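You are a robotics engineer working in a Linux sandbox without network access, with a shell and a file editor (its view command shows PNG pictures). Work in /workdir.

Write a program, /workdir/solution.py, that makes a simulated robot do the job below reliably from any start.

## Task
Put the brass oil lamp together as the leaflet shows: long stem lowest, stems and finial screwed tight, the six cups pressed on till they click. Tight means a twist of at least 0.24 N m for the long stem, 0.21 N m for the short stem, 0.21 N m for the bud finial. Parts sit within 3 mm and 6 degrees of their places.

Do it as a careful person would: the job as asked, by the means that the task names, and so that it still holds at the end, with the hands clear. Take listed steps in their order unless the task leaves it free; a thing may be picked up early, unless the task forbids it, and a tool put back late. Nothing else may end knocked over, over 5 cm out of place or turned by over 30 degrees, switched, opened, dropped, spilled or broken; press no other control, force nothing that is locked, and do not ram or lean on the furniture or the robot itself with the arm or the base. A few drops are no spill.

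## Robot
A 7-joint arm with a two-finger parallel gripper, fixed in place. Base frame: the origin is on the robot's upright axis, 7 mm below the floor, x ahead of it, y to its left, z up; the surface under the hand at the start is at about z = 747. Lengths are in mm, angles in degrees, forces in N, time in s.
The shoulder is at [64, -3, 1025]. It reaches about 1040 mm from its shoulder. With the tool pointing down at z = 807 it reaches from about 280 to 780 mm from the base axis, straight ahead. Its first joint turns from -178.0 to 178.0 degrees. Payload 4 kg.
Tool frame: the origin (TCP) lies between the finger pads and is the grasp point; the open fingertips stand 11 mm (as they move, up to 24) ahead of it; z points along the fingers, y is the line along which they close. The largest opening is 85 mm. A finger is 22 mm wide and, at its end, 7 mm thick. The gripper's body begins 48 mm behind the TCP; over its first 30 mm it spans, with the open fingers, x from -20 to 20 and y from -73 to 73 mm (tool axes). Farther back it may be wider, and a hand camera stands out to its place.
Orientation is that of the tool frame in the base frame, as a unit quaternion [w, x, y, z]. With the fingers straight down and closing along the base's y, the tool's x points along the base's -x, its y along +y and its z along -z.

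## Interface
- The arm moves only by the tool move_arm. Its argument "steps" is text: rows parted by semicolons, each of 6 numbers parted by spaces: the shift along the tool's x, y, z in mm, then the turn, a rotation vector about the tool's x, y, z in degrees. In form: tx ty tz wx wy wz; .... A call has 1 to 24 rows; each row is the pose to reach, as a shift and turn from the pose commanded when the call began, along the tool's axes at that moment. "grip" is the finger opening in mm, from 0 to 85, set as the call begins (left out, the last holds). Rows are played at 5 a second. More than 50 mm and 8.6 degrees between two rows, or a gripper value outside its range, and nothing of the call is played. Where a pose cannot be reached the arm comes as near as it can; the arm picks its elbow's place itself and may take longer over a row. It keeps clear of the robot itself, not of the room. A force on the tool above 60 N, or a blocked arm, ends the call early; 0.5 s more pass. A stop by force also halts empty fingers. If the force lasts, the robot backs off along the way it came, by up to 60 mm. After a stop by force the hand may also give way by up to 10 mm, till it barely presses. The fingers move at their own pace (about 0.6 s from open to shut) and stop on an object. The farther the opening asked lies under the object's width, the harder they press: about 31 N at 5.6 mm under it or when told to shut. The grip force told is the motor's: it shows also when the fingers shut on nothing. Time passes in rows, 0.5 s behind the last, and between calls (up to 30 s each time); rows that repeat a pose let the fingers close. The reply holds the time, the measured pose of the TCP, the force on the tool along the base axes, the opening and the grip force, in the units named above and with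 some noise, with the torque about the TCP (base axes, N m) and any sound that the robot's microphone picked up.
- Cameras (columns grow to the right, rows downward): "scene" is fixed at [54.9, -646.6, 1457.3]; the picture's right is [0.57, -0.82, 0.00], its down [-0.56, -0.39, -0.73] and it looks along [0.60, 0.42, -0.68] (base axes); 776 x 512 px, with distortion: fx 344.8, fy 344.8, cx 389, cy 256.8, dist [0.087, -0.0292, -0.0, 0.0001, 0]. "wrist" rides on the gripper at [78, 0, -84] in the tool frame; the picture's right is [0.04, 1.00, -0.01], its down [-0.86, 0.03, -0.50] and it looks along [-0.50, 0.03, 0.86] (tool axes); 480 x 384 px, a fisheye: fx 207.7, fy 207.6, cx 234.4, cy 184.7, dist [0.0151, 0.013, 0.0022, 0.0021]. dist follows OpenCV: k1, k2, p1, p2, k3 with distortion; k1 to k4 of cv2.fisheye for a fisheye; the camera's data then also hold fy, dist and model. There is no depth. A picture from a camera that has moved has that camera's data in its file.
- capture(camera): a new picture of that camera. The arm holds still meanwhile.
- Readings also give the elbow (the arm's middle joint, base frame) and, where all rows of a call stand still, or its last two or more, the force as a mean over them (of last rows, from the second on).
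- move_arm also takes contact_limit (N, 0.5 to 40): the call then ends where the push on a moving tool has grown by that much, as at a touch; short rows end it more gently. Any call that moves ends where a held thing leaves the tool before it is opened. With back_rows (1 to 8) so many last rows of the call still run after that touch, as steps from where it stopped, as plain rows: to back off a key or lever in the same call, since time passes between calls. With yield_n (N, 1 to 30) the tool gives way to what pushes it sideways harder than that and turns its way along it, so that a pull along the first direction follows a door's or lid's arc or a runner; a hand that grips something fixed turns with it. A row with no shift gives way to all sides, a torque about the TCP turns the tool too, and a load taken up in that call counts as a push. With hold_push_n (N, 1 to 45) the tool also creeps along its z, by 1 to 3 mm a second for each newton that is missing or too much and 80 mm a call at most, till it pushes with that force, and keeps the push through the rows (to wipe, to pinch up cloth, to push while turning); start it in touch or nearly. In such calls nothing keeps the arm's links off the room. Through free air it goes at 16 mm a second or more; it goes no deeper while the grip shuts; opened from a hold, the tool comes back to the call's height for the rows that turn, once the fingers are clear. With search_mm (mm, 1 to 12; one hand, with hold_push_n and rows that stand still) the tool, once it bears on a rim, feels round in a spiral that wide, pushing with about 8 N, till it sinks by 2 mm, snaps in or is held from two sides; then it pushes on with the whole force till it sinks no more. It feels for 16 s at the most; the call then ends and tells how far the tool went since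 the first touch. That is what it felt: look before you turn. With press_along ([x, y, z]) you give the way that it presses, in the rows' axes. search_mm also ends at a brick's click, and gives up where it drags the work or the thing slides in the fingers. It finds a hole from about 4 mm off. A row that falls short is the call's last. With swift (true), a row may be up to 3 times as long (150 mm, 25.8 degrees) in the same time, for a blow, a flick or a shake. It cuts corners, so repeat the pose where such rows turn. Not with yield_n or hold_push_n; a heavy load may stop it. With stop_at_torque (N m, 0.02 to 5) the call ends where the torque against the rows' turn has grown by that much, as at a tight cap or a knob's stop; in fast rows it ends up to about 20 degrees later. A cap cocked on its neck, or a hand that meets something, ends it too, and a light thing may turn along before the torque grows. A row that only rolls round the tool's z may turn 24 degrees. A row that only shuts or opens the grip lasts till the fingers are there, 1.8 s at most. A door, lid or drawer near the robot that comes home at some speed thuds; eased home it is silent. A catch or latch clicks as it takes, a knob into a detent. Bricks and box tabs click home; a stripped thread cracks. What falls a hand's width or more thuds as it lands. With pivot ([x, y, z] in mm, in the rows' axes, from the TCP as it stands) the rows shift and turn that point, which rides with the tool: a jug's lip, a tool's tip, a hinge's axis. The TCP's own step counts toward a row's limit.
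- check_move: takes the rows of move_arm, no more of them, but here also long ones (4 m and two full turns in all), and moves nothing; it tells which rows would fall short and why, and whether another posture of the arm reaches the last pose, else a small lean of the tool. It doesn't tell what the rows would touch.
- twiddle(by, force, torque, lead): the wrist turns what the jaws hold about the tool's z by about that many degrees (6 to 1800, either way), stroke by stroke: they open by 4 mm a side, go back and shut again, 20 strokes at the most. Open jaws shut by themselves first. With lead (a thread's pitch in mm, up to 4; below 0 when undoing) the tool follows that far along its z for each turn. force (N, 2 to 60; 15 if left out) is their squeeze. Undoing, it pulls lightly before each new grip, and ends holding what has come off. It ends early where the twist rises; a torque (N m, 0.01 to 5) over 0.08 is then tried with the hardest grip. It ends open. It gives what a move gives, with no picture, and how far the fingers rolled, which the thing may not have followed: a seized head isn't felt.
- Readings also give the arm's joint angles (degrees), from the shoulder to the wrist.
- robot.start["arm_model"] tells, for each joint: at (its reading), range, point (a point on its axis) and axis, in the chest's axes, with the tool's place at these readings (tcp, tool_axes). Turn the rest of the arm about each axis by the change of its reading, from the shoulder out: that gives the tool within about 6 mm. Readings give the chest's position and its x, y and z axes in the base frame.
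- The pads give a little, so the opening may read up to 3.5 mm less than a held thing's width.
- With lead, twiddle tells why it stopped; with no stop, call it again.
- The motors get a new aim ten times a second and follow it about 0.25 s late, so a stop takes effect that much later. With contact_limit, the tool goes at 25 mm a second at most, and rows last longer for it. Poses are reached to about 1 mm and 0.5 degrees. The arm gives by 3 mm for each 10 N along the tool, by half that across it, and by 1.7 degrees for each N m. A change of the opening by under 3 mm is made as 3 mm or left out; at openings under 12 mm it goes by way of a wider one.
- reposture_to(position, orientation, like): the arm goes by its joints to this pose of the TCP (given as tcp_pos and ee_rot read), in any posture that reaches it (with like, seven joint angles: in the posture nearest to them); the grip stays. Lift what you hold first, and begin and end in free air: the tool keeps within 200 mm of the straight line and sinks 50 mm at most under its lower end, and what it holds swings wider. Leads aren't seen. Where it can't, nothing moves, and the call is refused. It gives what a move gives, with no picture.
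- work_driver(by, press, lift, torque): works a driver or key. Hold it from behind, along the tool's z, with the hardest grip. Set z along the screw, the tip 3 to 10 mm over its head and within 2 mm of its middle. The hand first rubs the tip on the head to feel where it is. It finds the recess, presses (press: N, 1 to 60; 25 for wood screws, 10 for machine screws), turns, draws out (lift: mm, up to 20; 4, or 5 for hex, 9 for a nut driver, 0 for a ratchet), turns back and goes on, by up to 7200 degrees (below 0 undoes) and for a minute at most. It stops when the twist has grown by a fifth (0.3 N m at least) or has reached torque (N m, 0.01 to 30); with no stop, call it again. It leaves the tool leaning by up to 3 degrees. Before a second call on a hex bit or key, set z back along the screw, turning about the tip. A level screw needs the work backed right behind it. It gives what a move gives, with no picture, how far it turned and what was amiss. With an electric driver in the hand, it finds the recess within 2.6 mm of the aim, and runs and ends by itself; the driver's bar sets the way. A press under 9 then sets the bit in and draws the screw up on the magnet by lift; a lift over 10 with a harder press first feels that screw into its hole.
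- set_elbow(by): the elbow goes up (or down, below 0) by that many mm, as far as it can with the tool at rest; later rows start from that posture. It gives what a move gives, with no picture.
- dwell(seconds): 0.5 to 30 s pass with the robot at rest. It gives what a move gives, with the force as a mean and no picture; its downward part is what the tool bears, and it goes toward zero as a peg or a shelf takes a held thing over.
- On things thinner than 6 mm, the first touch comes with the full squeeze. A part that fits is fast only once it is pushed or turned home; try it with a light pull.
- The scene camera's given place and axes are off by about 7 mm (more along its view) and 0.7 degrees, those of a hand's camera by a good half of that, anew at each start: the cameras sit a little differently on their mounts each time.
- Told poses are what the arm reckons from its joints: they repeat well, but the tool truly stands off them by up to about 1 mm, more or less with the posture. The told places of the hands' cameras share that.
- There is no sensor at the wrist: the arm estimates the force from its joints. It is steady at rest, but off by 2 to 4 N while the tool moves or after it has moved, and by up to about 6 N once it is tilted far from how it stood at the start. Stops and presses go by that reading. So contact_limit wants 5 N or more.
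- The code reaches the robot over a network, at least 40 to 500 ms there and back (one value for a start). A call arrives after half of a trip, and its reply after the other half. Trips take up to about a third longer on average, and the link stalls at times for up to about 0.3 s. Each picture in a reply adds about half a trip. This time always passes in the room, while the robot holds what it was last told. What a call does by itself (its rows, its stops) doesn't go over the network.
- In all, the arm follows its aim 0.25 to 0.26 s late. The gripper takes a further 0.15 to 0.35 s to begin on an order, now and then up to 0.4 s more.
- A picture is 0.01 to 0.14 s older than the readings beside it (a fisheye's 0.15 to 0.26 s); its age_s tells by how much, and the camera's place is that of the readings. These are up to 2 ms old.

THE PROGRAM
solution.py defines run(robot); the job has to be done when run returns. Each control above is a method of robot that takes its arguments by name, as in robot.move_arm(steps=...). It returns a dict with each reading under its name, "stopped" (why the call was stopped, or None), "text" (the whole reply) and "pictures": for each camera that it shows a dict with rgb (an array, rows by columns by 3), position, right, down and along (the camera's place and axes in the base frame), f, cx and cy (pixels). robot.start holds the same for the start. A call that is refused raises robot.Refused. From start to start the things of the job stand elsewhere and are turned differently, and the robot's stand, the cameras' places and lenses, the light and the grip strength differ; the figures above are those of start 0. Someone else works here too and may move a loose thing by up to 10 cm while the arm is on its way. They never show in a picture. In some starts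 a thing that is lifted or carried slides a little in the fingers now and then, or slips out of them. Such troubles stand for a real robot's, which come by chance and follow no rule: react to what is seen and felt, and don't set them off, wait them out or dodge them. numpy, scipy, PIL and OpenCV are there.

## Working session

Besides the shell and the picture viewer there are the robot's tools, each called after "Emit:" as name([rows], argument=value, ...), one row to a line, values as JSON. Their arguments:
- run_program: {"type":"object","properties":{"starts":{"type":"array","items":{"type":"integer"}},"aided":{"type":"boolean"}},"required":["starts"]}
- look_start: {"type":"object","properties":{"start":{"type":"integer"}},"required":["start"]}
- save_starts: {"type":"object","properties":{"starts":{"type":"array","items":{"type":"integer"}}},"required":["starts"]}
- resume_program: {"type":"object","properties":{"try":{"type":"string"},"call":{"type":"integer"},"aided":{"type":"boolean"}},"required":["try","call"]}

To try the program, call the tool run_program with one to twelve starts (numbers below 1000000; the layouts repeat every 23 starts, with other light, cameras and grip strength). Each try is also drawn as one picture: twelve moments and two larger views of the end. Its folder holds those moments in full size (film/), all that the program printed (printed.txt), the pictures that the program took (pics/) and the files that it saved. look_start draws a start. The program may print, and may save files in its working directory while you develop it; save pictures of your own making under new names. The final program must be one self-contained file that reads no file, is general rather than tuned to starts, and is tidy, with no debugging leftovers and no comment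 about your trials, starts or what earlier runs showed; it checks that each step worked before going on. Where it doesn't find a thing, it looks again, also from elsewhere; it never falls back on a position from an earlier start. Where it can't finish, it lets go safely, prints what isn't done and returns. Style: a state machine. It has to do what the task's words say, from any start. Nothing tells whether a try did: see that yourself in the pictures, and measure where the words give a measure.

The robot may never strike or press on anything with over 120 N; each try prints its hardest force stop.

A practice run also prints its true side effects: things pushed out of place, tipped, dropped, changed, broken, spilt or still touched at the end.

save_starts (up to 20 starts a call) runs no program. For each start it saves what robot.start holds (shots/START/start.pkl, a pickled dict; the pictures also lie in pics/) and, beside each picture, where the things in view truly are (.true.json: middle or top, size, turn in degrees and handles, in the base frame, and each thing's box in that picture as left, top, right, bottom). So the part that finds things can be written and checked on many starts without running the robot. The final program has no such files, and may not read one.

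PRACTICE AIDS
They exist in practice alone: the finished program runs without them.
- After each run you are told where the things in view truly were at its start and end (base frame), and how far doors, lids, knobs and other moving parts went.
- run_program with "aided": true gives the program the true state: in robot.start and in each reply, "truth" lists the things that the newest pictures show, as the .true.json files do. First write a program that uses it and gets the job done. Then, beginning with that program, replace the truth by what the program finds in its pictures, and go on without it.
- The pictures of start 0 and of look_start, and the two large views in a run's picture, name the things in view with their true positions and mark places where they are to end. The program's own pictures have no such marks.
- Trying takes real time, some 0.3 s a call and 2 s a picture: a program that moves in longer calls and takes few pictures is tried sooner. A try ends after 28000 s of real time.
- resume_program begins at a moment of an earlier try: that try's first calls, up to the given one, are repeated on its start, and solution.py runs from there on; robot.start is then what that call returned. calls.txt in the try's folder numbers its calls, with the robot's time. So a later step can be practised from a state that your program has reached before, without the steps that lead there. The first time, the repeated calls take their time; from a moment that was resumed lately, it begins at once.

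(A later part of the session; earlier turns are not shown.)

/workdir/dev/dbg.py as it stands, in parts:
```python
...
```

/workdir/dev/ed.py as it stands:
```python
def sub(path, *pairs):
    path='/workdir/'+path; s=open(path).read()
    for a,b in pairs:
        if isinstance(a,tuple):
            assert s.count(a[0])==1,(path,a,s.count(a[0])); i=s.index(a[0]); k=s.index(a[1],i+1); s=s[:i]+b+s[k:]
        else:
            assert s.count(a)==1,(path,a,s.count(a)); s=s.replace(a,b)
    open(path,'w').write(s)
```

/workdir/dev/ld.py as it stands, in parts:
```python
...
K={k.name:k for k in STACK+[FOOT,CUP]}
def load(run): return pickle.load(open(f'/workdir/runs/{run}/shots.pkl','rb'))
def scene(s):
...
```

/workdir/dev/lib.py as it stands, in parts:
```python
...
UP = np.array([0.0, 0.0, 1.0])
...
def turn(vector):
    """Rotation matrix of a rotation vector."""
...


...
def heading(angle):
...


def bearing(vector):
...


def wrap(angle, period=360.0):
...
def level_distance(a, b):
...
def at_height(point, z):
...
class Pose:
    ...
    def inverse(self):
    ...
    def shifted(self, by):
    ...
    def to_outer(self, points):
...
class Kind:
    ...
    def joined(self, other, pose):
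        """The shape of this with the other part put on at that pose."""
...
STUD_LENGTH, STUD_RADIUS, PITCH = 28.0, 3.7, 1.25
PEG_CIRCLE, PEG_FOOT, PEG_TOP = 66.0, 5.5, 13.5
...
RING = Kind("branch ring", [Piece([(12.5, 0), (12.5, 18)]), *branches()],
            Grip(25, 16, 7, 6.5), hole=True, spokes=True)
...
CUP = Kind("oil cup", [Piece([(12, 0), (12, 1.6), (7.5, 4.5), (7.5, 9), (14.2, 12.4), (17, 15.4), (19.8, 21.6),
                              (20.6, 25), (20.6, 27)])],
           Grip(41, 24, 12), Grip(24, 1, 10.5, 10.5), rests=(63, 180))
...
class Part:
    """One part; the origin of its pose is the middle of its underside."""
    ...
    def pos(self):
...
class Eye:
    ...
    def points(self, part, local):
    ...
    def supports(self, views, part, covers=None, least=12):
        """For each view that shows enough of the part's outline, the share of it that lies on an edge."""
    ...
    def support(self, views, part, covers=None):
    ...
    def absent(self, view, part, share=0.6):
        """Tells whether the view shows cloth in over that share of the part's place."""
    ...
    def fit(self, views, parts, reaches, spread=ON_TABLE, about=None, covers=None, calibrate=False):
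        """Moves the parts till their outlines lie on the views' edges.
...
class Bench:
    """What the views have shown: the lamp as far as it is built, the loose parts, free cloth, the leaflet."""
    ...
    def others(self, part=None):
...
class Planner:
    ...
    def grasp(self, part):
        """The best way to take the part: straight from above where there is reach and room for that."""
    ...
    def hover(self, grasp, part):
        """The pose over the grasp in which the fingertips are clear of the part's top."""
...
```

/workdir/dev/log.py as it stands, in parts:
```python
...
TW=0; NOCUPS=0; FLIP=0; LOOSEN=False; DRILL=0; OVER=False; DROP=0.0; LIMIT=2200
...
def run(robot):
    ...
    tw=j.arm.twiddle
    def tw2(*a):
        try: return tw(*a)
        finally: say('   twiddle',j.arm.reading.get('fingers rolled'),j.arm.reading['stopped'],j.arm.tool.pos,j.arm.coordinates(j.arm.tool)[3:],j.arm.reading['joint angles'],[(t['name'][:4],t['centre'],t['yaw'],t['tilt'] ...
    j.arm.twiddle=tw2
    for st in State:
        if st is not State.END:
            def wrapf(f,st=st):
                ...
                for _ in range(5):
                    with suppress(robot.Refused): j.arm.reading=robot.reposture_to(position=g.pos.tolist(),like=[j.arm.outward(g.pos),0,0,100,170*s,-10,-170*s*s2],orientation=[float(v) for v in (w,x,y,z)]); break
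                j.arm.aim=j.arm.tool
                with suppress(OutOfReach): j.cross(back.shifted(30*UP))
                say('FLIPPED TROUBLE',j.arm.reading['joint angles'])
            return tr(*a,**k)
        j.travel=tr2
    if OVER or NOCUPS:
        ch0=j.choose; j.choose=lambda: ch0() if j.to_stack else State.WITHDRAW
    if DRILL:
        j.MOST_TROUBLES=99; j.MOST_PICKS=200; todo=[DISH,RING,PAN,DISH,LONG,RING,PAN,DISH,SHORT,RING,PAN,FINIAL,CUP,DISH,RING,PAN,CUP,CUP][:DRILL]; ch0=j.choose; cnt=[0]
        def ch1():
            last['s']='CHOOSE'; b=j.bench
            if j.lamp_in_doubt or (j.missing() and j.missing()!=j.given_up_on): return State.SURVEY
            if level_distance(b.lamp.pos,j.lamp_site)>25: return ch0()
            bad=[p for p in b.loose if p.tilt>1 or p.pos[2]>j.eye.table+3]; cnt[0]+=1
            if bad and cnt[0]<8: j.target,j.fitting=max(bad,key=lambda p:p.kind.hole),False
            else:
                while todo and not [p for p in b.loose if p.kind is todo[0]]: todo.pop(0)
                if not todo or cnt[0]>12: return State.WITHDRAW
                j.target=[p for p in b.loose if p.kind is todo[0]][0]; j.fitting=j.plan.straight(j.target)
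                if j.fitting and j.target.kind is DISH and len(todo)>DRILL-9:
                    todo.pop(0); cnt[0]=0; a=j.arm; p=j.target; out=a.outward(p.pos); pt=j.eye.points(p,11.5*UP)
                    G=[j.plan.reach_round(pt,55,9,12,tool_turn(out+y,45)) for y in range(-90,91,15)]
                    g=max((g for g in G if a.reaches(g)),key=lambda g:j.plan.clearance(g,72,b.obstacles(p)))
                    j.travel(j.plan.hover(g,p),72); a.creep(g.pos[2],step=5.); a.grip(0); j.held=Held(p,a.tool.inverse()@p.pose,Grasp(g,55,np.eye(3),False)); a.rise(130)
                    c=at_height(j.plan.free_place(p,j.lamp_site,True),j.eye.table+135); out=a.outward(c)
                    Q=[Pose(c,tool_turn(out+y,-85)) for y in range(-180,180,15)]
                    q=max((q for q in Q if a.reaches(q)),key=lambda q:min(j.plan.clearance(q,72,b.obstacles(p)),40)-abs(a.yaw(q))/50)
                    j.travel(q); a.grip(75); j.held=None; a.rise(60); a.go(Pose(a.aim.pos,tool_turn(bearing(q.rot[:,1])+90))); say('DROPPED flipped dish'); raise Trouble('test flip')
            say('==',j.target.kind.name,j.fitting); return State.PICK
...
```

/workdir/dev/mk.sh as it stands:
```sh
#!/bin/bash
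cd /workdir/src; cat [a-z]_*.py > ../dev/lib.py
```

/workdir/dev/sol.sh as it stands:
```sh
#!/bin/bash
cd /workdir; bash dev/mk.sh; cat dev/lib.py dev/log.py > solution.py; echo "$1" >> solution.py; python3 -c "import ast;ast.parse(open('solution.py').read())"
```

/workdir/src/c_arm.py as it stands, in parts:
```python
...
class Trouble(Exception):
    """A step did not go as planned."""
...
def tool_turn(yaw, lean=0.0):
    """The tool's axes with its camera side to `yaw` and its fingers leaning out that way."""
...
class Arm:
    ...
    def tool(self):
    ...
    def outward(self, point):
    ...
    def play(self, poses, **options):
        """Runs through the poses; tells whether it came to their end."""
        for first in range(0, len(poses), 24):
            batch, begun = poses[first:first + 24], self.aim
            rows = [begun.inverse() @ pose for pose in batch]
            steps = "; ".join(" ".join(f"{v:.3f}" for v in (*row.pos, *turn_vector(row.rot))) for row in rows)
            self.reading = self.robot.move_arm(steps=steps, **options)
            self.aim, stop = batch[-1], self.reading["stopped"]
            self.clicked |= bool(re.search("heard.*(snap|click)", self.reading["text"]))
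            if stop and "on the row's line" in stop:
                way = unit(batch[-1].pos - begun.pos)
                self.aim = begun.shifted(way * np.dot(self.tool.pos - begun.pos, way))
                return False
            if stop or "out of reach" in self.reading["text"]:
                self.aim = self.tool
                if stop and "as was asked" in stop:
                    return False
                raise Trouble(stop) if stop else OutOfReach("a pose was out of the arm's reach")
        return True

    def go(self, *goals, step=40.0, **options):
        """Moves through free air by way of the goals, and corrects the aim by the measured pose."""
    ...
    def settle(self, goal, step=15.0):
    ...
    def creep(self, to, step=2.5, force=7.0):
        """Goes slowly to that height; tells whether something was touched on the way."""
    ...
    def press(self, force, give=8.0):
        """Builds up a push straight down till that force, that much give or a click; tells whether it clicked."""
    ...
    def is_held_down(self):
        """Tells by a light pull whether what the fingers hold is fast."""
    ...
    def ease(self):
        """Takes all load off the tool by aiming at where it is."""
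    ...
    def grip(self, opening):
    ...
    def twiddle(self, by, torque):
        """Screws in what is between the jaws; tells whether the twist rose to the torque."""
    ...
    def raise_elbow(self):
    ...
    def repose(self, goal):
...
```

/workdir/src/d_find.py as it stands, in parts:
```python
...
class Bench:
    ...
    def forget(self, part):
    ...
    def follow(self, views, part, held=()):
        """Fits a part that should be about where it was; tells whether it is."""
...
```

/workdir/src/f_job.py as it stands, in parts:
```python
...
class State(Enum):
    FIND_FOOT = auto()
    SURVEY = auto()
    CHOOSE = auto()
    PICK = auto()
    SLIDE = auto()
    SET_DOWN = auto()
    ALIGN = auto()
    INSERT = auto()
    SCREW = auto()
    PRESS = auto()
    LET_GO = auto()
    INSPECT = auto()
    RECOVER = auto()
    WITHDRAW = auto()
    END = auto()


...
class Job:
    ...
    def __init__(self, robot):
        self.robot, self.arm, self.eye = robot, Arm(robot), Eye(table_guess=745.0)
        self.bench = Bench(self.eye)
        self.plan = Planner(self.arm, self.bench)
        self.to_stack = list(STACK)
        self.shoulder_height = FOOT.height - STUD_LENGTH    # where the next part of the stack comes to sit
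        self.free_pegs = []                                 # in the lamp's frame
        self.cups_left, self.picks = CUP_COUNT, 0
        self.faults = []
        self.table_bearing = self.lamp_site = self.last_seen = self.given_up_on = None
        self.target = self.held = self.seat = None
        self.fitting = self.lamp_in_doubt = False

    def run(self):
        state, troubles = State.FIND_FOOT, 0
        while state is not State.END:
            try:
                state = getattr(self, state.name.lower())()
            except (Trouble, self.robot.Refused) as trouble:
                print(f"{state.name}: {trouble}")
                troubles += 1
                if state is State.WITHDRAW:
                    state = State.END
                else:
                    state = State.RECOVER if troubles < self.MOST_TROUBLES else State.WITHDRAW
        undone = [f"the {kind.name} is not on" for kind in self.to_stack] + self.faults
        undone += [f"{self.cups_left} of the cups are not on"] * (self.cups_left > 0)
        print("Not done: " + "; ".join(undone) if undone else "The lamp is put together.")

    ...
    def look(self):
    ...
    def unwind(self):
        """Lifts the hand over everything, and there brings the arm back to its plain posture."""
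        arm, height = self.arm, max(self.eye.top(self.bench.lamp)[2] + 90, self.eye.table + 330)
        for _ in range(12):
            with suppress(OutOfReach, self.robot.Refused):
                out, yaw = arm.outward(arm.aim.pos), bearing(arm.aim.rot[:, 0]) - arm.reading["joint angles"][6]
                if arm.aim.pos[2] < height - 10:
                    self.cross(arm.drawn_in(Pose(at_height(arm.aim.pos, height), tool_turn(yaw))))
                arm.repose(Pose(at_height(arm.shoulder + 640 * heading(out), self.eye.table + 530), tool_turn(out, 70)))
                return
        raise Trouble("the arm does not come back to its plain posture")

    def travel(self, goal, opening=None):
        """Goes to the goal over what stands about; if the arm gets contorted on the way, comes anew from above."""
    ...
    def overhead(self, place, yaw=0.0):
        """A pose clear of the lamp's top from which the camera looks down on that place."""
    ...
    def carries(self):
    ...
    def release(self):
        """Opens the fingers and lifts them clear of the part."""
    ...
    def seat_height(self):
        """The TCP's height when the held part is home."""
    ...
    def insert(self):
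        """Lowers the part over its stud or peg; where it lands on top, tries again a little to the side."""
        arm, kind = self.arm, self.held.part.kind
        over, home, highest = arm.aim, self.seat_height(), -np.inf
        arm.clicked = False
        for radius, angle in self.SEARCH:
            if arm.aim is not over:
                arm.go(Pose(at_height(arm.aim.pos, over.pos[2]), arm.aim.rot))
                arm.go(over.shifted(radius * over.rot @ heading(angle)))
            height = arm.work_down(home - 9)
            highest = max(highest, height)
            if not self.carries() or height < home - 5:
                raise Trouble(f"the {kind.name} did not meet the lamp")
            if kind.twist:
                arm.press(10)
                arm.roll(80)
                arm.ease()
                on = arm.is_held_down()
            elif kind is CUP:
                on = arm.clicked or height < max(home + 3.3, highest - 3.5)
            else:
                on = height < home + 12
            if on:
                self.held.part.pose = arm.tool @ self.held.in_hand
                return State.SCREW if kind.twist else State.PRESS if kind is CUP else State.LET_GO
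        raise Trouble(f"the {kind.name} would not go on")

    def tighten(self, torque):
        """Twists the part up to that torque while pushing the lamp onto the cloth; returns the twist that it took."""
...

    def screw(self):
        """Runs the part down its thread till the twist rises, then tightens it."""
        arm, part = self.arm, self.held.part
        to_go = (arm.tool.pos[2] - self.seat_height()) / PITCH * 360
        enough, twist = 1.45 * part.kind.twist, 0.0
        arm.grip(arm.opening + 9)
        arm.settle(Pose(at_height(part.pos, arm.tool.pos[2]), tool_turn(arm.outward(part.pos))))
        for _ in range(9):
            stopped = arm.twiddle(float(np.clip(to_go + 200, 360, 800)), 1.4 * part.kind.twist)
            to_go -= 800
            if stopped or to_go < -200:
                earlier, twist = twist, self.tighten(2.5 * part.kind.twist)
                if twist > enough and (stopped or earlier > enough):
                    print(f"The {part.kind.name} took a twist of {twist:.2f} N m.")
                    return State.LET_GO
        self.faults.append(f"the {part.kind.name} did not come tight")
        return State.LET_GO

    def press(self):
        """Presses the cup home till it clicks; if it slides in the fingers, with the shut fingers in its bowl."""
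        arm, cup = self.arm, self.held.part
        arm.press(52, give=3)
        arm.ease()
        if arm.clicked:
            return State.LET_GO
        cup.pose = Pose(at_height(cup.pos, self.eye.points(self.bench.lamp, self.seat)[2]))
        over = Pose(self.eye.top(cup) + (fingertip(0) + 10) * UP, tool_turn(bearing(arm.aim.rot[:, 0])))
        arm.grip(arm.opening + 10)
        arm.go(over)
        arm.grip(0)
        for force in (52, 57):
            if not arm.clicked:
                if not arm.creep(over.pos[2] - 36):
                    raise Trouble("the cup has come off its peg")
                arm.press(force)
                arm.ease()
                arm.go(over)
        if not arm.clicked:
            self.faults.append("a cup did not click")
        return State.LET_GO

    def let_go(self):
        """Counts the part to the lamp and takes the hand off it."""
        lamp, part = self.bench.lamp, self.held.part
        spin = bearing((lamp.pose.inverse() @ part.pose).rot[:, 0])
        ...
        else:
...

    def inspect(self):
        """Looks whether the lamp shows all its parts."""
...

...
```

```bash
cd /workdir && python3 - <<'E'
exec(open('dev/ed.py').read())
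sub('src/c_arm.py',
('''        self.aim = self.tool
        return "rose to the torque" in (self.reading["stopped"] or "")
''','''        self.aim = self.tool
        if self.opening < 5:
            raise Trouble("the part is no longer between the jaws")
        return "rose to the torque" in (self.reading["stopped"] or "")
'''))
sub('src/f_job.py',
('''    SCREW = auto()
''','''    SCREW = auto()
    REGRIP = auto()
'''),
('''        self.target = self.held = self.seat = None
''','''        self.target = self.held = self.seat = None
        self.untight = None                                 # the hold on a part that is on its thread, not yet tight
'''),
('''        undone += [f"{self.cups_left} of''','''        undone += [f"the {self.untight.part.kind.name} is not tight"] if self.untight else []
        undone += [f"{self.cups_left} of'''),
('''arm.repose(Pose(at_height(arm.shoulder + 640 * heading(out), self.eye.table + 530), tool_turn(out, 70)))''',
 '''arm.repose(Pose(at_height(arm.shoulder + 630 * heading(out), self.eye.table + 500), tool_turn(out, 60)))'''),
('''            return State.SURVEY
        if not self.to_stack and not self.cups_left:''','''            return State.SURVEY
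        if self.untight:
            return State.REGRIP
        if not self.to_stack and not self.cups_left:'''),
(('    def screw(self):','    def press(self):'),'''    def screw(self):
        """Runs the part down its thread till the twist rises, then tightens it."""
        arm, part = self.arm, self.held.part
        self.untight = self.held
        to_go = (arm.tool.pos[2] - self.seat_height()) / PITCH * 360
        enough, twist = 1.45 * part.kind.twist, 0.0
        for _ in range(9):
            arm.grip(self.held.grasp.width + 8)
            arm.raise_elbow()
            arm.settle(Pose(at_height(part.pos, arm.tool.pos[2]), tool_turn(arm.outward(part.pos))))
            stopped = arm.twiddle(float(np.clip(to_go + 200, 360, 800)), 1.4 * part.kind.twist)
            to_go -= 800
            if stopped or to_go < -200:
                earlier, twist = twist, self.tighten(2.5 * part.kind.twist)
                if twist > enough and (stopped or earlier > enough):
                    print(f"The {part.kind.name} took a twist of {twist:.2f} N m.")
                    break
        else:
            self.faults.append(f"the {part.kind.name} did not come tight")
        self.untight = None
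        return State.LET_GO

    def regrip(self):
        """Puts the fingers round the lamp's top part again, to go on screwing it."""
        arm, lamp, held = self.arm, self.bench.lamp, self.untight
        self.target, held.part.pose = lamp, Pose(self.eye.points(lamp, self.seat) + 2 * UP)
        pose = Pose(held.part.pos + held.in_hand.pos[2] * UP, tool_turn(arm.outward(lamp.pos)))
        self.travel(self.plan.hover(pose, lamp), held.grasp.opening)
        arm.settle(self.plan.hover(pose, lamp))
        if arm.creep(pose.pos[2], step=5.0):
            raise Trouble(f"the fingers met something on their way down to the {held.part.kind.name}")
        self.held = held
        return State.SCREW

'''),
(('    def let_go(self):','    def inspect(self):'),'''    def count_in(self, part):
        """Counts the part to the lamp."""
        lamp = self.bench.lamp
        spin = bearing((lamp.pose.inverse() @ part.pose).rot[:, 0])
        pose = Pose(np.array(self.seat, float), turn(spin * UP))
        lamp.kind = lamp.kind.joined(part.kind, pose)
        self.bench.forget(part)
        if part.kind is CUP:
            self.free_pegs.remove(self.seat)
            self.cups_left -= 1
        else:
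            self.to_stack.remove(part.kind)
            self.shoulder_height += part.kind.height - STUD_LENGTH * bool(part.kind.twist)
        if part.kind is RING:
            self.free_pegs = [tuple(pose.to_outer(PEG_CIRCLE * heading(a) + PEG_FOOT * UP)) for a in range(0, 360, 60)]

    def let_go(self):
        """Takes the hand off the fitted part; after screwing, looks how the lamp stands now."""
        lamp, part = self.bench.lamp, self.held.part
        if part is self.target:
            self.count_in(part)
        self.release()
        if part.kind.twist:
            self.travel(self.overhead(lamp.pos))
            self.arm.raise_elbow()
            self.lamp_in_doubt = not self.bench.follow([self.look()], lamp)
        return State.CHOOSE

'''),
('''        arm.ease()
        if self.carries() and not arm.is_held_down():
            self.lamp_in_doubt = True''','''        arm.ease()
        if self.held and self.untight:
            return State.LET_GO
        if self.carries() and not arm.is_held_down():
            self.lamp_in_doubt = True'''))
sub('dev/log.py',("TW=0;","SHOVE=0; TW=0;"),("    def tw2(*a):\n","""    ns=[0]
    def tw2(*a):
        ns[0]+=1
        if SHOVE and ns[0] in SHOVE:
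            q=j.arm.aim; j.arm.go(q.shifted(27*q.rot[:,0]))
"""))
E
cat src/d_find.py; bash dev/sol.sh "TW=1; NOCUPS=1; SHOVE=(2,5)"; cd dev && python3 fake.py 0 2>&1 | tail -3
```

```text
# --------------------------------------------------------------------------- what is on the table

class Bench:
    """What the views have shown: the lamp as far as it is built, the loose parts, free cloth, the leaflet."""

    SURE = 0.6

    def __init__(self, eye):
        self.eye = eye
        self.lamp, self.loose = None, []
        self.spots, self.spot_room, self.leaflet = np.zeros((0, 3)), np.zeros(0), np.zeros((0, 3))

    def others(self, part=None):
        return [other for other in [self.lamp, *self.loose] if other is not part]

    def obstacles(self, part=None):
        return np.concatenate([self.eye.skin(self.others(part)), self.leaflet])

    def covers(self, views, parts):
        return [cv2.dilate(self.eye.mask(view, parts), np.ones((5, 5))) for view in views]

    def resting(self, kind, middle, rot):
        """The part turned that way on the cloth, with its middle over that place."""
        part = Part(kind, Pose(np.zeros(3), rot))
        lowest = self.eye.skin([part])[:, 2].min() if part.tilt > 1 else 0.0
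        part.pose = Pose(at_height(middle - self.eye.middle(part), self.eye.table - lowest), rot)
        return part

    def find_foot(self, views):
        """Finds the foot, the largest part, and with it the table's height and the kit's size."""
        eye = self.eye
        for place, _ in TableMap(views, eye.table + 8).lumps(45)[:1]:
            self.lamp = Part(FOOT, Pose(at_height(place, eye.table)))
            eye.fit(views, [self.lamp], (25, 15, 8, 4, 2), calibrate=True)
            if min(eye.supports(views, self.lamp, least=40), default=0) > 0.3 and 0.85 < eye.scale < 1.2:
                return True
        eye.shared[:] = eye.expected
        self.lamp = None
        return False

    def chart(self, views, away):
        """Notes where there is cloth and where the leaflet stands, leaning in the direction `away`."""
        chart = TableMap(views, self.eye.table)
        room = chart.depth(chart.table & ~chart.paper)[::4, ::4]
        self.spots, self.spot_room = chart.grid[::4, ::4][room > 0], room[room > 0]
        front = chart.paper & ndimage.binary_dilation(chart.cloth)
        posts = np.arange(0, 261, 10)[:, None] * (UP + 0.25 * heading(away))
        self.leaflet = (chart.grid[front][::5, None] + posts).reshape(-1, 3)

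    def guesses(self, chart, kinds, fallen):
        """Parts that might explain the chart's lumps of brass. A flat part that fell may be propped on another."""
        for kind in kinds:
            if kind is RING:
                places = [chart.best_star(self.eye.scale)]
            else:
                places = [(place, 0) for place, radius in chart.lumps(5) if 0.3 < radius / kind.radius / self.eye.scale < 1.9]
            tilts = [0, *kind.rests, *[18] * kind.hole] if fallen else [0]
            for (place, spin), tilt in product(places, tilts):
                for side in range(0, 360, 360 if tilt % 180 == 0 else 90 if kind.hole else 30):
                    rot = turn(tilt * heading(side)) @ turn(spin * UP)
                    yield self.resting(kind, place + rot[:, 2] * max(kind.height / 2 - kind.grip.height, 0), rot)

    def find(self, views, wanted, fallen=False):
        """Adds the parts of the wanted kinds that the views show; with `fallen`, also those that do not stand."""
        eye, lacking = self.eye, list(wanted)
        covers = self.covers(views, self.others())
        rated = []
        for part in self.guesses(TableMap(views, eye.table + 8, covers), dict.fromkeys(wanted), fallen):
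            middle, propped = eye.middle(part), 1 < part.tilt < 45
            near = [k for k, view in enumerate(views) if sample(view.open, view.pixels(middle)[None, None]) > 0.5]
            near = sorted(near, key=lambda k: -views[k].pixels_per_mm(middle))[:6]
            some, hidden = [views[k] for k in near], [covers[k] for k in near]
            eye.fit(some, [part], (14, 9, 5, 3) if part.lying else (9, 5, 3), covers=hidden)
            if propped:
                eye.fit(some, [part], (9, 5, 3, 2), eye.PROPPED, covers=hidden)
            shares = eye.supports(some, part, hidden)
            support = np.mean(shares or 0)
            if support > self.SURE and (not propped or (part.pos[2] > eye.table + 3 and part.tilt < 45)):
                rated.append((support + 0.03 * len(shares) + part.kind.radius / 300 - 0.05 * propped, part))
        for _, part in sorted(rated, key=lambda pair: -pair[0]):
            if part.kind in lacking and self.on_cloth(part) and not self.crowded(part):
                lacking.remove(part.kind)
                self.loose.append(part)
        if fallen and 0 < len(lacking) < len(wanted):
            self.find(views, lacking, fallen)

    def on_cloth(self, part):
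        inner = self.spots[self.spot_room > 20]
        return not len(inner) or np.linalg.norm((inner - self.eye.middle(part))[:, :2], axis=1).min() < 10

    def crowded(self, part):
        """Tells whether a known part already takes up this one's place."""
        def core(part):
            return at_height(self.eye.middle(part), 8 + (part.pos[2] if part.tilt < 45 else self.eye.table))

        return (np.linalg.norm(self.eye.skin(self.others()) - core(part), axis=1).min() < 10
                or any(np.linalg.norm(core(other) - core(part)) < 20 for other in self.others()))

    def forget(self, part):
        self.loose = [other for other in self.loose if other is not part]

    def forget_moved(self, view, held):
        """Forgets the loose parts in whose places the view shows cloth."""
        self.loose = [part for part in self.loose if part is held or not self.eye.absent(view, part)]

    def follow(self, views, part, held=()):
        """Fits a part that should be about where it was; tells whether it is."""
        eye, before = self.eye, part.pose
        covers = self.covers(views, [*self.others(part), *held])
        eye.fit(views, [part], (10, 5, 2), covers=covers)
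        for angles in (range(-28, 30, 4), range(-120, 240, 60)) if part.kind.spokes else ():
            turned = {angle: Part(part.kind, part.pose @ Pose(np.zeros(3), turn(angle * UP))) for angle in angles}
            part.pose = turned[max(angles, key=lambda a: eye.support(views, turned[a], covers) - 0.1 * (abs(a) > 30))].pose
        eye.fit(views, [part], (3, 1.5), covers=covers)
        shares = eye.supports(views, part, covers)
        if np.mean(shares or 1) > 0.35 and not any(eye.absent(view, part, 0.2) for view in views):
            return True
        part.pose = before
        return False

    def refind_lamp(self, views):
        """Finds the lamp again after it has been shifted."""
        before = self.lamp.pose
        for place in [before.pos, *(place for place, _ in TableMap(views, self.eye.table + 8).lumps(45)[:2])]:
            self.lamp.pose = Pose(at_height(place, self.eye.table), before.rot)
            if self.follow(views, self.lamp) and self.eye.supports(views, self.lamp):
                return True
        self.lamp.pose = before
        return False


The bud finial took a twist of 0.50 N m.
The lamp is put together.
0 t 961 calls 359 pics 71 cpu 45 on 13 setdowns 4 surveys 0 room 1.2 branch ring hand 290 site [519.7 239.9 747. ]
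```

```bash
cd /workdir && cat dev/ld.py; ls dev; sed -n '/^class Eye/,$p' src/b_vision.py
```

```text
import pickle,sys
exec(open('/workdir/dev/lib.py').read()); exec(open('/workdir/dev/dbg.py').read())
np.set_printoptions(precision=1, suppress=True, linewidth=200)
K={k.name:k for k in STACK+[FOOT,CUP]}
def load(run): return pickle.load(open(f'/workdir/runs/{run}/shots.pkl','rb'))
def scene(s):
    eye=Eye(745.); eye.shared[:]=s['shared']; b=Bench(eye)
    v=View(dict(s['lens'],rgb=cv2.imdecode(s['png'],1)),eye.seat,Pose(*s['tool']),s['opening'])
    b.loose=[Part(K[n],Pose(*p)) for n,p in s['loose']]
    if s['lamp']: b.lamp=Part(FOOT if len(s['lamp'][1])==1 else Kind('lamp',[Piece(a,Pose(*p)) for a,p in s['lamp'][1]],FOOT.grip,spokes=s['lamp'][2]),Pose(*s['lamp'][0]))
    return eye,b,v
an1.py
base.py
dbg.py
dr.sh
e1.py
e10.py
e11.py
e2.py
e3.py
e4.py
e5.py
e6.py
e7.py
e8.py
e9.py
ed.py
fake.py
fitprof.py
ld.py
lib.py
log.py
mech.py
mk.sh
over.py
post.py
prof0.py
sol.sh
src_v1
t1.py
t_a.py
t_c.py
t_cal.py
t_cal2.py
t_find.py
t_fol.py
t_g.py
t_hold.py
t_hold2.py
t_m.py
t_prof.py
t_rng.py
t_s.py
t_s.sh
t_v.py
vis0.py
x1.py
x2.py
class Eye:
    """Fits the parts' outlines to views, and keeps what all the fits share."""

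    SHARED_SPREAD = np.array([4, 4, 8, 0.4, 0.4, 0.4, 25, 0.1, 0.5])
    ON_TABLE, PROPPED = (30, 30, 0, 0, 0, 20), (30, 30, 15, 15, 15, 20)

    def __init__(self, table_guess):
        self.shared = np.array([0, 0, 0, 0, 0, 0, table_guess, 1, 0], float)
        self.expected = self.shared.copy()

    seat = property(lambda self: self.shared[:6])
    table = property(lambda self: self.shared[6])
    scale = property(lambda self: self.shared[7])
    bloom = property(lambda self: self.shared[8])

    def points(self, part, local):
        return part.pose.to_outer(self.scale * np.asarray(local))

    def skin(self, parts):
        return np.concatenate([np.zeros((0, 3))] + [self.points(part, part.kind.skin) for part in parts])

    def top(self, part):
        return self.points(part, part.kind.height * UP)

    def middle(self, part):
        return self.points(part, part.kind.height / 2 * UP)

    def mask(self, view, parts):
        mask = np.zeros(view.open.shape, np.uint8)
        for part in parts:
            for piece in part.kind.pieces:
                hoops = view.pixels(self.points(part, piece.hoops[1:-1]))
                for k in range(len(hoops) - 1):
                    fill_hull(mask, hoops[k:k + 2])
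        return mask.astype(np.float32)

    def outline(self, view, part, others=0.0):
        """The part's outline where it is clear of the hand and of the mask `others`."""
        eye = part.pose.to_inner(view.camera().pos) / self.scale
        local, tangents, outward = map(np.concatenate, zip(*(piece.contour(eye) for piece in part.kind.pieces)))
        pixels, ahead, out = view.pixels(self.points(part, [local, local + 0.1 * tangents, local + 0.1 * outward]))
        normals = unit((ahead - pixels)[:, ::-1] * [1, -1])
        normals *= np.sign(((out - pixels) * normals).sum(1))[:, None]
        beside = pixels[:, None] + normals[:, None] * np.array([[1.6], [3.0]])
        clear = sample(view.open * (1 - np.maximum(self.mask(view, [part]), others)), beside).min(1) > 0.5
        return local[clear], pixels[clear], normals[clear]

    def supports(self, views, part, covers=None, least=12):
        """For each view that shows enough of the part's outline, the share of it that lies on an edge."""
        shares = []
        for view, cover in zip(views, covers or [0.0] * len(views)):
            _, pixels, normals = self.outline(view, part, cover)
            if len(pixels) >= least:
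                reach = 1.3 + (0.4 + part.kind.scallop) * view.pixels_per_mm(part.pos)
                shares.append(np.mean(np.abs(view.edges(pixels, normals, reach + 1) - self.bloom) < reach))
        return shares

    def support(self, views, part, covers=None):
        return float(np.mean(self.supports(views, part, covers) or 0))

    def absent(self, view, part, share=0.6):
        """Tells whether the view shows cloth in over that share of the part's place."""
        inside = cv2.erode(self.mask(view, [part]), np.ones((3, 3))) * view.open
        bare = view.cloth * (view.brass < BRASS_LEVEL)
        return inside.sum() > 60 and (inside * bare).sum() > share * inside.sum()

    def matches(self, view, part, reach_mm, cover):
        """Model points, the pixels they are seen at, normals, spreads, and which are edges."""
        zoom = view.pixels_per_mm(self.middle(part))
        reach = max(1.5, (reach_mm + part.kind.scallop) * zoom)
        local, pixels, normals = self.outline(view, part, cover)
        found = view.edges(pixels, normals, reach) if len(pixels) else np.zeros(0)
        good = np.isfinite(found)
        spread = np.hypot(0.5, 1.5 * part.kind.scallop * zoom) * max(1.0, good.sum() / 60) ** 0.5
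        rows = np.c_[local, pixels + normals * found[:, None], normals, np.full((len(found), 2), [spread, 1])][good]
        if part.kind.hole and zoom > 0.9 and part.tilt < 60:
            dot = view.dark_dot(view.pixels(self.top(part)), 4 * zoom, min(reach, 7 * zoom))
            if dot is not None:
                rows = np.r_[rows, [[0, 0, part.kind.height, *dot, *axis, 0.1, 0] for axis in np.eye(2)]]
        return rows[:, :3], rows[:, 3:5], rows[:, 5:7], rows[:, 7], rows[:, 8], reach

    def fit(self, views, parts, reaches, spread=ON_TABLE, about=None, covers=None, calibrate=False):
        """Moves the parts till their outlines lie on the views' edges.

        `spread` tells how far a part may shift and turn, in the axes and about the origin of the
        pose `about`; with `calibrate` the shared values move too.
        """
        begun, table = [part.pose for part in parts], self.table
        spreads = np.r_[self.SHARED_SPREAD * calibrate, np.tile(spread, len(parts))]
        slots = range(9, len(spreads), 6)
        for slot, part in zip(slots, parts):
            spreads[slot + 5] *= part.kind.spokes or 30 < part.tilt < 150
        expected = np.r_[self.expected, np.zeros(len(spreads) - 9)]
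        values, free = np.r_[self.shared, expected[9:]], np.nonzero(spreads)[0]

        def apply(values):
            self.shared[:] = values[:9]
            for part, pose, slot in zip(parts, begun, slots):
                pivot = about or Pose(pose.to_outer(part.kind.height / 2 * UP))
                motion = pivot @ Pose(values[slot:slot + 3], turn(values[slot + 3:slot + 6])) @ pivot.inverse()
                part.pose = (motion @ pose).shifted((self.table - table) * UP)

        def misses(view, part, local, seen, normals, spread, is_edge, reach):
            return ((seen - view.pixels(self.points(part, local))) * normals).sum(1) - self.bloom * is_edge

        for reach in reaches:
            pairs = [(slot, (view, part, *self.matches(view, part, reach, cover)))
                     for view, cover in zip(views, covers or [0.0] * len(views)) for slot, part in zip(slots, parts)]
            pairs = [(slot, pair) for slot, pair in pairs if len(pair[2]) >= 2]
            if not pairs:
                return
            before = [misses(*pair) for _, pair in pairs]
            slopes = []
            for index in free:
                apply(values + 1e-3 * (np.arange(len(values)) == index))
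                slopes.append(np.concatenate([
                    (misses(*pair) - miss) * 1e3 if index < 9 or slot <= index < slot + 6 else 0 * miss
                    for (slot, pair), miss in zip(pairs, before)]))
            slopes, miss, change = np.array(slopes).T, np.concatenate(before), np.zeros(len(free))
            noise = np.concatenate([pair[5] for _, pair in pairs])
            soft = np.concatenate([np.maximum(pair[5], pair[7] / 2.5) for _, pair in pairs])
            for _ in range(6):
                weights = 1 / noise ** 2 / (1 + ((miss + slopes @ change) / soft) ** 2)
                change = -np.linalg.solve(slopes.T * weights @ slopes + np.diag(spreads[free] ** -2.0),
                                          slopes.T @ (weights * miss) + (values - expected)[free] / spreads[free] ** 2)
            values[free] += change
            apply(values)


class TableMap:
    """The views laid over each other on a level plane: where there is cloth, brass or paper."""

    CELL, HALF = 2.5, 1150.0

    def __init__(self, views, height, covers=None):
        ticks = np.arange(-self.HALF, self.HALF, self.CELL)
        self.grid = np.stack([*np.meshgrid(ticks, ticks, indexing="ij"), np.full((len(ticks),) * 2, height)], -1)
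        total = 0.0
        for view, cover in zip(views, covers or [0.0] * len(views)):
            seen = view.open * (1 - cover)
            layers = [seen, seen * view.cloth, seen * (view.brass > BRASS_LEVEL), seen * view.paper]
            total = total + sample(np.dstack(layers).astype(np.float32), view.pixels(self.grid))
        seen, cloth, brass, paper = cv2.split(total)
        self.cloth = self.largest(ndimage.binary_opening(cloth > np.maximum(0.6, 0.15 * seen), iterations=2))
        self.table = np.zeros(self.cloth.shape, np.uint8)
        if self.cloth.any():
            fill_hull(self.table, np.argwhere(self.cloth)[:, ::-1])
        self.table = ndimage.binary_erosion(self.table, iterations=5)
        self.paper = ndimage.binary_fill_holes(large_patches((paper > 0.5) & (cloth < 0.5) & self.table, 7, 1500))
        self.brass = np.where(self.table & ~self.paper, brass / np.maximum(seen, 0.8), 0).astype(np.float32)
        self.brass *= np.clip(1 - cloth / np.maximum(seen, 1), 0, 1)

    @staticmethod
    def largest(mask):
        labels, count = ndimage.label(mask)
        return labels == np.argmax(np.bincount(labels.ravel())[1:]) + 1 if count else mask

    def cells(self, points):
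        cells = np.round((np.asarray(points)[..., :2] + self.HALF) / self.CELL).astype(int)
        return tuple(np.moveaxis(np.clip(cells, 0, len(self.grid) - 1), -1, 0))

    def depth(self, mask):
        return cv2.distanceTransform(mask.astype(np.uint8), cv2.DIST_L2, 5) * self.CELL

    def lumps(self, least):
        """Middles and radii of the lumps of brass, the thickest first."""
        depth = cv2.GaussianBlur(self.depth(ndimage.binary_fill_holes(self.brass > 0.5)), (0, 0), 1.0)
        peaks = (depth == ndimage.maximum_filter(depth, 7)) & (depth > least)
        return sorted(zip(self.grid[peaks], depth[peaks]), key=lambda lump: -lump[1])

    def best_star(self, scale):
        """The place and turn at which the branch ring's six arms match best."""
        best = (-np.inf, None, None)
        for angle in range(0, 60, 5):
            pattern = np.zeros((81, 81), np.float32)
            for offset, sign in ((0, 1), (30, -1)):
                arms = polar(scale * np.arange(28, 76, 2.0)[:, None], 0, np.radians(np.arange(0, 360, 60) + angle + offset))
                np.add.at(pattern, tuple(np.round(arms[..., :2].reshape(-1, 2).T / self.CELL).astype(int) + 40), sign)
            score = cv2.filter2D(self.brass, -1, cv2.GaussianBlur(pattern, (0, 0), 1.0))
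            if score.max() > best[0]:
                best = (score.max(), self.grid.reshape(-1, 3)[score.argmax()], angle)
        return best[1:]
```

```bash
cd /workdir && nproc && cat > dev/t_spin.py <<'E'
exec(open('/workdir/dev/ld.py').read())
import time
cv2.setNumThreads(1)
def follow2(self, views, part, held=()):
        eye, before = self.eye, part.pose
        covers = self.covers(views, [*self.others(part), *held])
        def fitted(angle,reaches):
            trial = Part(part.kind, part.pose @ Pose(np.zeros(3), turn(angle * UP)))
            eye.fit(views, [trial], reaches, covers=covers)
            return trial
        for angles,reaches in (((-20,0,20),(10,5,2)),(range(-120,240,60),())) if part.kind.spokes else (((0,),(10,5,2)),):
            trials={a:fitted(a,reaches) for a in angles}
            part.pose = trials[max(angles, key=lambda a: eye.support(views, trials[a], covers) - 0.1 * (abs(a) > 30))].pose
        eye.fit(views, [part], (3, 1.5), covers=covers)
        shares = eye.supports(views, part, covers)
        if np.mean(shares or 1) > 0.35 and not any(eye.absent(view, part, 0.2) for view in views):
            return True
        part.pose = before
        return False
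run=sys.argv[1]; S=load(run); rng=np.random.default_rng(0)
idx=[i for i,s in enumerate(S) if s['state'] in('LET_GO','INSPECT') and s['lamp'][2]][:3]+[i for i,s in enumerate(S) if s['state']=='ALIGN' and s['lamp'][2]][1:6:2]
for i in idx:
    s=S[i]; eye,b,v=scene(s); held=[Part(K[s['held'][0]],Pose(*s['tool'])@Pose(*s['held'][1]))] if s['held'] else []
    if not follow2(b,[v],b.lamp,held): print(run,i,'ref failed'); continue
    ref=b.lamp.pose; res=[]
    for f in (Bench.follow,follow2):
        ok=bad=0; t=time.time(); r2=np.random.default_rng(i)
        for ang in (-29,-22,-12,10,20,28):
            for d in (0,4,9):
                b.lamp.pose=Pose(ref.pos+d*heading(r2.uniform(0,360)),turn(ang*UP)@ref.rot)
                r=f(b,[v],b.lamp,held); e=level_distance(b.lamp.pos,ref.pos)+abs(wrap(bearing((ref.rot.T@b.lamp.pose.rot)[:,0]),60))
                ok+=r and e<2.5; bad+=r and e>=2.5
        res.append((int(ok),int(bad),round((time.time()-t)/18,2)))
    print(run,i,s['state'],res)
E
for r in 038_start70 027_start33 028_start46 034_start62; do python3 dev/t_spin.py $r & done; wait
```

```text
2
038_start70 45 LET_GO [(14, 0, 0.61), (18, 0, 0.51)]
038_start70 58 ref failed
038_start70 54 ALIGN [(18, 0, 0.59), (18, 0, 0.49)]
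027_start33 39 LET_GO [(14, 1, 0.6), (18, 0, 0.5)]
027_start33 46 LET_GO [(18, 0, 0.67), (18, 0, 0.51)]
027_start33 73 INSPECT [(17, 0, 0.63), (18, 0, 0.53)]
027_start33 42 ALIGN [(18, 0, 0.41), (18, 0, 0.32)]
027_start33 49 ALIGN [(18, 0, 0.42), (18, 0, 0.34)]
027_start33 63 ALIGN [(18, 0, 0.52), (18, 0, 0.39)]
034_start62 63 LET_GO [(11, 0, 0.61), (18, 0, 0.46)]
034_start62 70 LET_GO [(18, 0, 0.66), (18, 0, 0.53)]
034_start62 116 INSPECT [(18, 0, 0.64), (18, 0, 0.49)]
034_start62 66 ALIGN [(18, 0, 0.42), (18, 0, 0.35)]
034_start62 100 ALIGN [(18, 0, 0.44), (18, 0, 0.36)]
034_start62 106 ALIGN [(18, 0, 0.5), (18, 0, 0.37)]
028_start46 49 LET_GO [(14, 2, 0.59), (18, 0, 0.5)]
028_start46 56 LET_GO [(18, 0, 0.66), (18, 0, 0.52)]
028_start46 75 INSPECT [(18, 0, 0.68), (18, 0, 0.5)]
028_start46 52 ALIGN [(18, 0, 0.43), (18, 0, 0.34)]
028_start46 59 ALIGN [(18, 0, 0.43), (18, 0, 0.34)]
028_start46 65 ALIGN [(18, 0, 0.47), (18, 0, 0.41)]
```

```bash
cd /workdir && python3 - <<'E'
exec(open('dev/ed.py').read())
sub('src/d_find.py',
(('''        eye.fit(views, [part], (10, 5, 2), covers=covers)
        for angles in''','        eye.fit(views, [part], (3, 1.5)'),'''
        def best_spin(angles, reaches):
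            spun = {angle: Part(part.kind, part.pose @ Pose(np.zeros(3), turn(angle * UP))) for angle in angles}
            for guess in spun.values():
                eye.fit(views, [guess], reaches, covers=covers)
            return spun[max(angles, key=lambda a: eye.support(views, spun[a], covers) - 0.1 * (abs(a) > 30))].pose

        if part.kind.spokes:
            part.pose = best_spin((0, -20, 20), (10, 5, 2))
            part.pose = best_spin(range(-120, 240, 60), ())
        else:
            eye.fit(views, [part], (10, 5, 2), covers=covers)
'''))
E
bash dev/sol.sh "TW=1; NOCUPS=1; SHOVE=(2,7)"; cd dev && python3 fake.py 0 2>&1 | tail -2
```

```text
The lamp is put together.
0 t 961 calls 359 pics 71 cpu 44 on 13 setdowns 4 surveys 0 room 1.2 branch ring hand 290 site [519.7 239.9 747. ]
```

Emit:
run_program(starts=[70], aided=true)

```text
start 70: the program ran to its end; ended at 701 s after 321 calls; force stops 0; side effects: none; picture: runs/039_start70/film.png
truly, at the start (base frame, mm): lamp foot middle [614.0, 313.0, 775.0], turned -90.0 degrees; drip pan middle [529.0, 455.0, 750.0], turned -98.0 degrees; branch ring middle [747.0, 504.0, 750.0], turned -80.0 degrees; crown dish middle [697.0, 98.0, 750.0], turned -105.0 degrees; long stem middle [721.0, 36.0, 786.0], turned -127.0 degrees; short stem middle [662.0, 585.0, 778.0], turned -125.0 degrees; bud finial middle [463.0, 556.0, 769.0], turned -71.0 degrees; oil cup middle [476.0, 218.0, 755.0], turned -87.0 degrees; oil cup middle [510.0, 82.0, 755.0], turned -101.0 degrees; oil cup middle [499.0, -38.0, 755.0], turned -91.0 degrees; oil cup middle [600.0, 172.0, 755.0], turned -94.0 degrees; oil cup middle [599.0, 49.0, 755.0], turned -119.0 degrees; oil cup middle [759.0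, -44.0, 755.0], turned -50.0 degrees
truly, at the end (base frame, mm): lamp foot middle [482.0, 299.0, 775.0], turned -21.0 degrees; drip pan middle [482.0, 299.0, 790.0], turned -25.0 degrees; branch ring middle [482.0, 298.0, 871.0], turned -110.0 degrees; crown dish middle [483.0, 299.0, 936.0], turned -81.0 degrees; long stem middle [482.0, 299.0, 845.0], turned -55.0 degrees; short stem middle [482.0, 299.0, 917.0], turned 179.0 degrees; bud finial middle [482.0, 299.0, 980.0], turned -175.0 degrees; oil cup middle [680.0, 190.0, 755.0], turned -99.0 degrees; oil cup middle [510.0, 82.0, 755.0], turned -101.0 degrees; oil cup middle [499.0, -38.0, 755.0], turned -91.0 degrees; oil cup middle [600.0, 172.0, 755.0], turned -94.0 degrees; oil cup middle [599.0, 49.0, 755.0], turned -119.0 degrees; oil cup middle [759.0, -44.0, 755.0], turned -50.0 degrees
SCREW: the part is no longer between the jaws
The long stem took a twist of 0.52 N m.
The short stem took a twist of 0.53 N m.
SCREW: the part is no longer between the jaws
Not done: the bud finial is not tight; 6 of the cups are not on
```

```bash
cd /workdir && grep -E "twiddle|INSERT|TROUBLE|SCREW|REGRIP|follow.*(lamp|False)" runs/039_start70/log.txt | cut -c1-290 | tail -24; sed -i 's/ch0() if j.to_stack else State.WITHDRAW/ch0() if j.to_stack or j.untight else State.WITHDRAW/' dev/log.py; bash dev/sol.sh "TW=1; SHOVE=(6,)"
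```

```text
 235.5    twiddle 11.0 the grip shut on nothing [504.  315.5 849.8] [ -0.1  -0.5 -14.9] [34.5, 42.2, -1.4, 82.1, 1.3, 55.2, -15.8] [('lamp', [481.0, 298.0, 775.0], -92.0, 0), ('long', [481.0, 298.0, 846.0], 99.0, 0)]
 235.5 SCREW TROUBLE the part is no longer between the jaws [504.  315.5 849.8] open 0.0
 240.6    follow #26 lamp True moved [-1.  -1.4  0. ] sup 0.92 err(tool) [ 0.1 -0.6  0.4] tilt 0
 240.6 == long stem True REGRIP
 246.9 REGRIP [516.7  35.4 852.6  -0.2   0.2  -0. ] open 48.6 j3,7 [-5.2, 4.3, -3.4]
 316.1    twiddle 474.0 None [480.7 299.  854.7] [-0.6 -0.1  3.8] [30.8, 39.3, -8.0, 87.7, 7.1, 53.4, -1.9] [('lamp', [483.0, 300.0, 775.0], -43.0, 0)]
 379.1    twiddle 203.0 the twist at the wrist rose to the torque asked for [482.  296.9 860.3] [ -0.2   0.1 -21.8] [34.0, 38.6, -1.9, 87.4, 1.7, 54.2, -23.2] [('lamp', [479.0, 295.0, 775.0], 44.0, 0)]
 399.6 SCREW [517.9  35.2 861.2   0.1  -0.6 -82.4] open 30.1 j3,7 [14.1, -10.9, -73.3]
 405.5    follow #27 lamp True moved [0.9 1.9 0. ] sup 0.84 err(tool) [ 0.7 -0.1  0.4] tilt 0
 438.9    follow #33 lamp True moved [-0.4 -1.   0. ] sup 0.88 err(tool) [0.6 0.2 0.4] tilt 0
 450.9 INSERT [518.5  35.4 892.5  -0.1  -0.2  -2.8] open 25.9 j3,7 [0.1, -0.1, -2.7]
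 486.2    follow #39 lamp True moved [1.1 1.2 0. ] sup 0.98 err(tool) [-0.1 -1.4  0.4] tilt 0 yaw err [-0.3]
 505.4 INSERT [518.1  35.5 936.    0.1  -0.1 -77.4] open 27.3 j3,7 [17.8, -10.8, -68.5]
 570.9    twiddle 800.0 None [482.3 300.  933.3] [  0.6   0.9 -80.2] [43.9, 34.5, 15.3, 80.6, -9.9, 67.2, -72.0] [('lamp', [482.0, 300.0, 775.0], -3.0, 0), ('shor', [482.0, 300.0, 918.0], 72.0, 0)]
 602.0    twiddle 213.0 the twist at the wrist rose to the torque asked for [481.8 300.2 932.7] [  0.2  -0.1 -48.4] [39.8, 33.6, 7.9, 81.7, -5.1, 65.1, -44.1] [('lamp', [481.0, 300.0, 775.0], -9.0, 0), ('shor', [481.0, 300.0, 917.0], -157.0, 0)]
 617.2 SCREW [518.3  35.3 932.3   0.1  -0.5 -81.8] open 27.3 j3,7 [16.1, -9.9, -73.6]
 623.2    follow #40 lamp True moved [ 0.2 -1.8  0. ] sup 0.97 err(tool) [0.2 0.4 0.4] tilt 0 yaw err [-0.4]
 638.2    follow #43 lamp True moved [1.1 0.1 0. ] sup 0.97 err(tool) [-1.2  1.   0.4] tilt 0 yaw err [-0.3]
 650.8 INSERT [518.   35.3 948.8  -0.2   0.1  -2.4] open 56.0 j3,7 [-4.2, 2.6, -4.4]
 667.9    follow #46 lamp True moved [-0.3  0.3  0. ] sup 0.96 err(tool) [ 0.3 -1.3  0.4] tilt 0 yaw err [-0.3]
 686.0 INSERT [518.   35.3 977.9  -0.   -0.4 -77.7] open 28.3 j3,7 [14.1, -7.6, -71.6]
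 693.5    twiddle 0.0 the jaws are shut, and hold nothing [504.4 315.9 977.8] [-0.1 -0.2 -0. ] [32.8, 35.1, -4.4, 70.1, 2.6, 74.7, -1.7] [('lamp', [482.0, 299.0, 775.0], -21.0, 0), ('bud ', [482.0, 299.0, 980.0], -175.0, 0)]
 693.5 SCREW TROUBLE the part is no longer between the jaws [504.4 315.9 977.8] open 0.0
 698.5    follow #47 lamp True moved [-1.  -0.6  0. ] sup 0.95 err(tool) [0.  0.5 0.4] tilt 0 yaw err [-0.3]
```

Emit:
run_program(starts=[70], aided=true)

```text
start 70: the program ran to its end; ended at 1332 s after 732 calls; force stops 0; side effects: none; picture: runs/040_start70/film.png
truly, at the start (base frame, mm): lamp foot middle [614.0, 313.0, 775.0], turned -90.0 degrees; drip pan middle [529.0, 455.0, 750.0], turned -98.0 degrees; branch ring middle [747.0, 504.0, 750.0], turned -80.0 degrees; crown dish middle [697.0, 98.0, 750.0], turned -105.0 degrees; long stem middle [721.0, 36.0, 786.0], turned -127.0 degrees; short stem middle [662.0, 585.0, 778.0], turned -125.0 degrees; bud finial middle [463.0, 556.0, 769.0], turned -71.0 degrees; oil cup middle [476.0, 218.0, 755.0], turned -87.0 degrees; oil cup middle [510.0, 82.0, 755.0], turned -101.0 degrees; oil cup middle [499.0, -38.0, 755.0], turned -91.0 degrees; oil cup middle [600.0, 172.0, 755.0], turned -94.0 degrees; oil cup middle [599.0, 49.0, 755.0], turned -119.0 degrees; oil cup middle [759.0, -44.0, 755.0], turned -50.0 degrees
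truly, at the end (base frame, mm): lamp foot middle [488.0, 303.0, 775.0], turned 14.0 degrees; drip pan middle [487.0, 303.0, 790.0], turned -1.0 degrees; branch ring middle [488.0, 303.0, 871.0], turned -116.0 degrees; crown dish middle [488.0, 303.0, 936.0], turned -107.0 degrees; long stem middle [488.0, 303.0, 845.0], turned -25.0 degrees; short stem middle [488.0, 303.0, 917.0], turned 162.0 degrees; bud finial middle [488.0, 303.0, 973.0], turned -27.0 degrees; oil cup middle [555.0, 308.0, 882.0], turned -142.0 degrees; oil cup middle [451.0, 359.0, 882.0], turned 48.0 degrees; oil cup middle [422.0, 299.0, 882.0], turned 133.0 degrees; oil cup middle [518.0, 363.0, 882.0], turned -17.0 degrees; oil cup middle [526.0, 248.0, 882.0], turned 146.0 degrees; oil cup middle [459.0, 244.0, 882.0], turned 156.0 degrees
The long stem took a twist of 0.60 N m.
The short stem took a twist of 0.60 N m.
SCREW: the part is no longer between the jaws
The bud finial took a twist of 0.57 N m.
ALIGN: stopped in row 4: the held thing left the tool; the commanded pose is now the measured one
SET_DOWN: stopped in row 7: the held thing left the tool; the commanded pose is now the measured one
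SET_DOWN: stopped in row 15: the held thing left the tool; the commanded pose is now the measured one
ALIGN: stopped in row 6: the held thing left the tool; the commanded pose is now the measured one
PICK: stopped in row 3: the held thing left the tool; the commanded pose is now the measured one
The lamp is put together.
```

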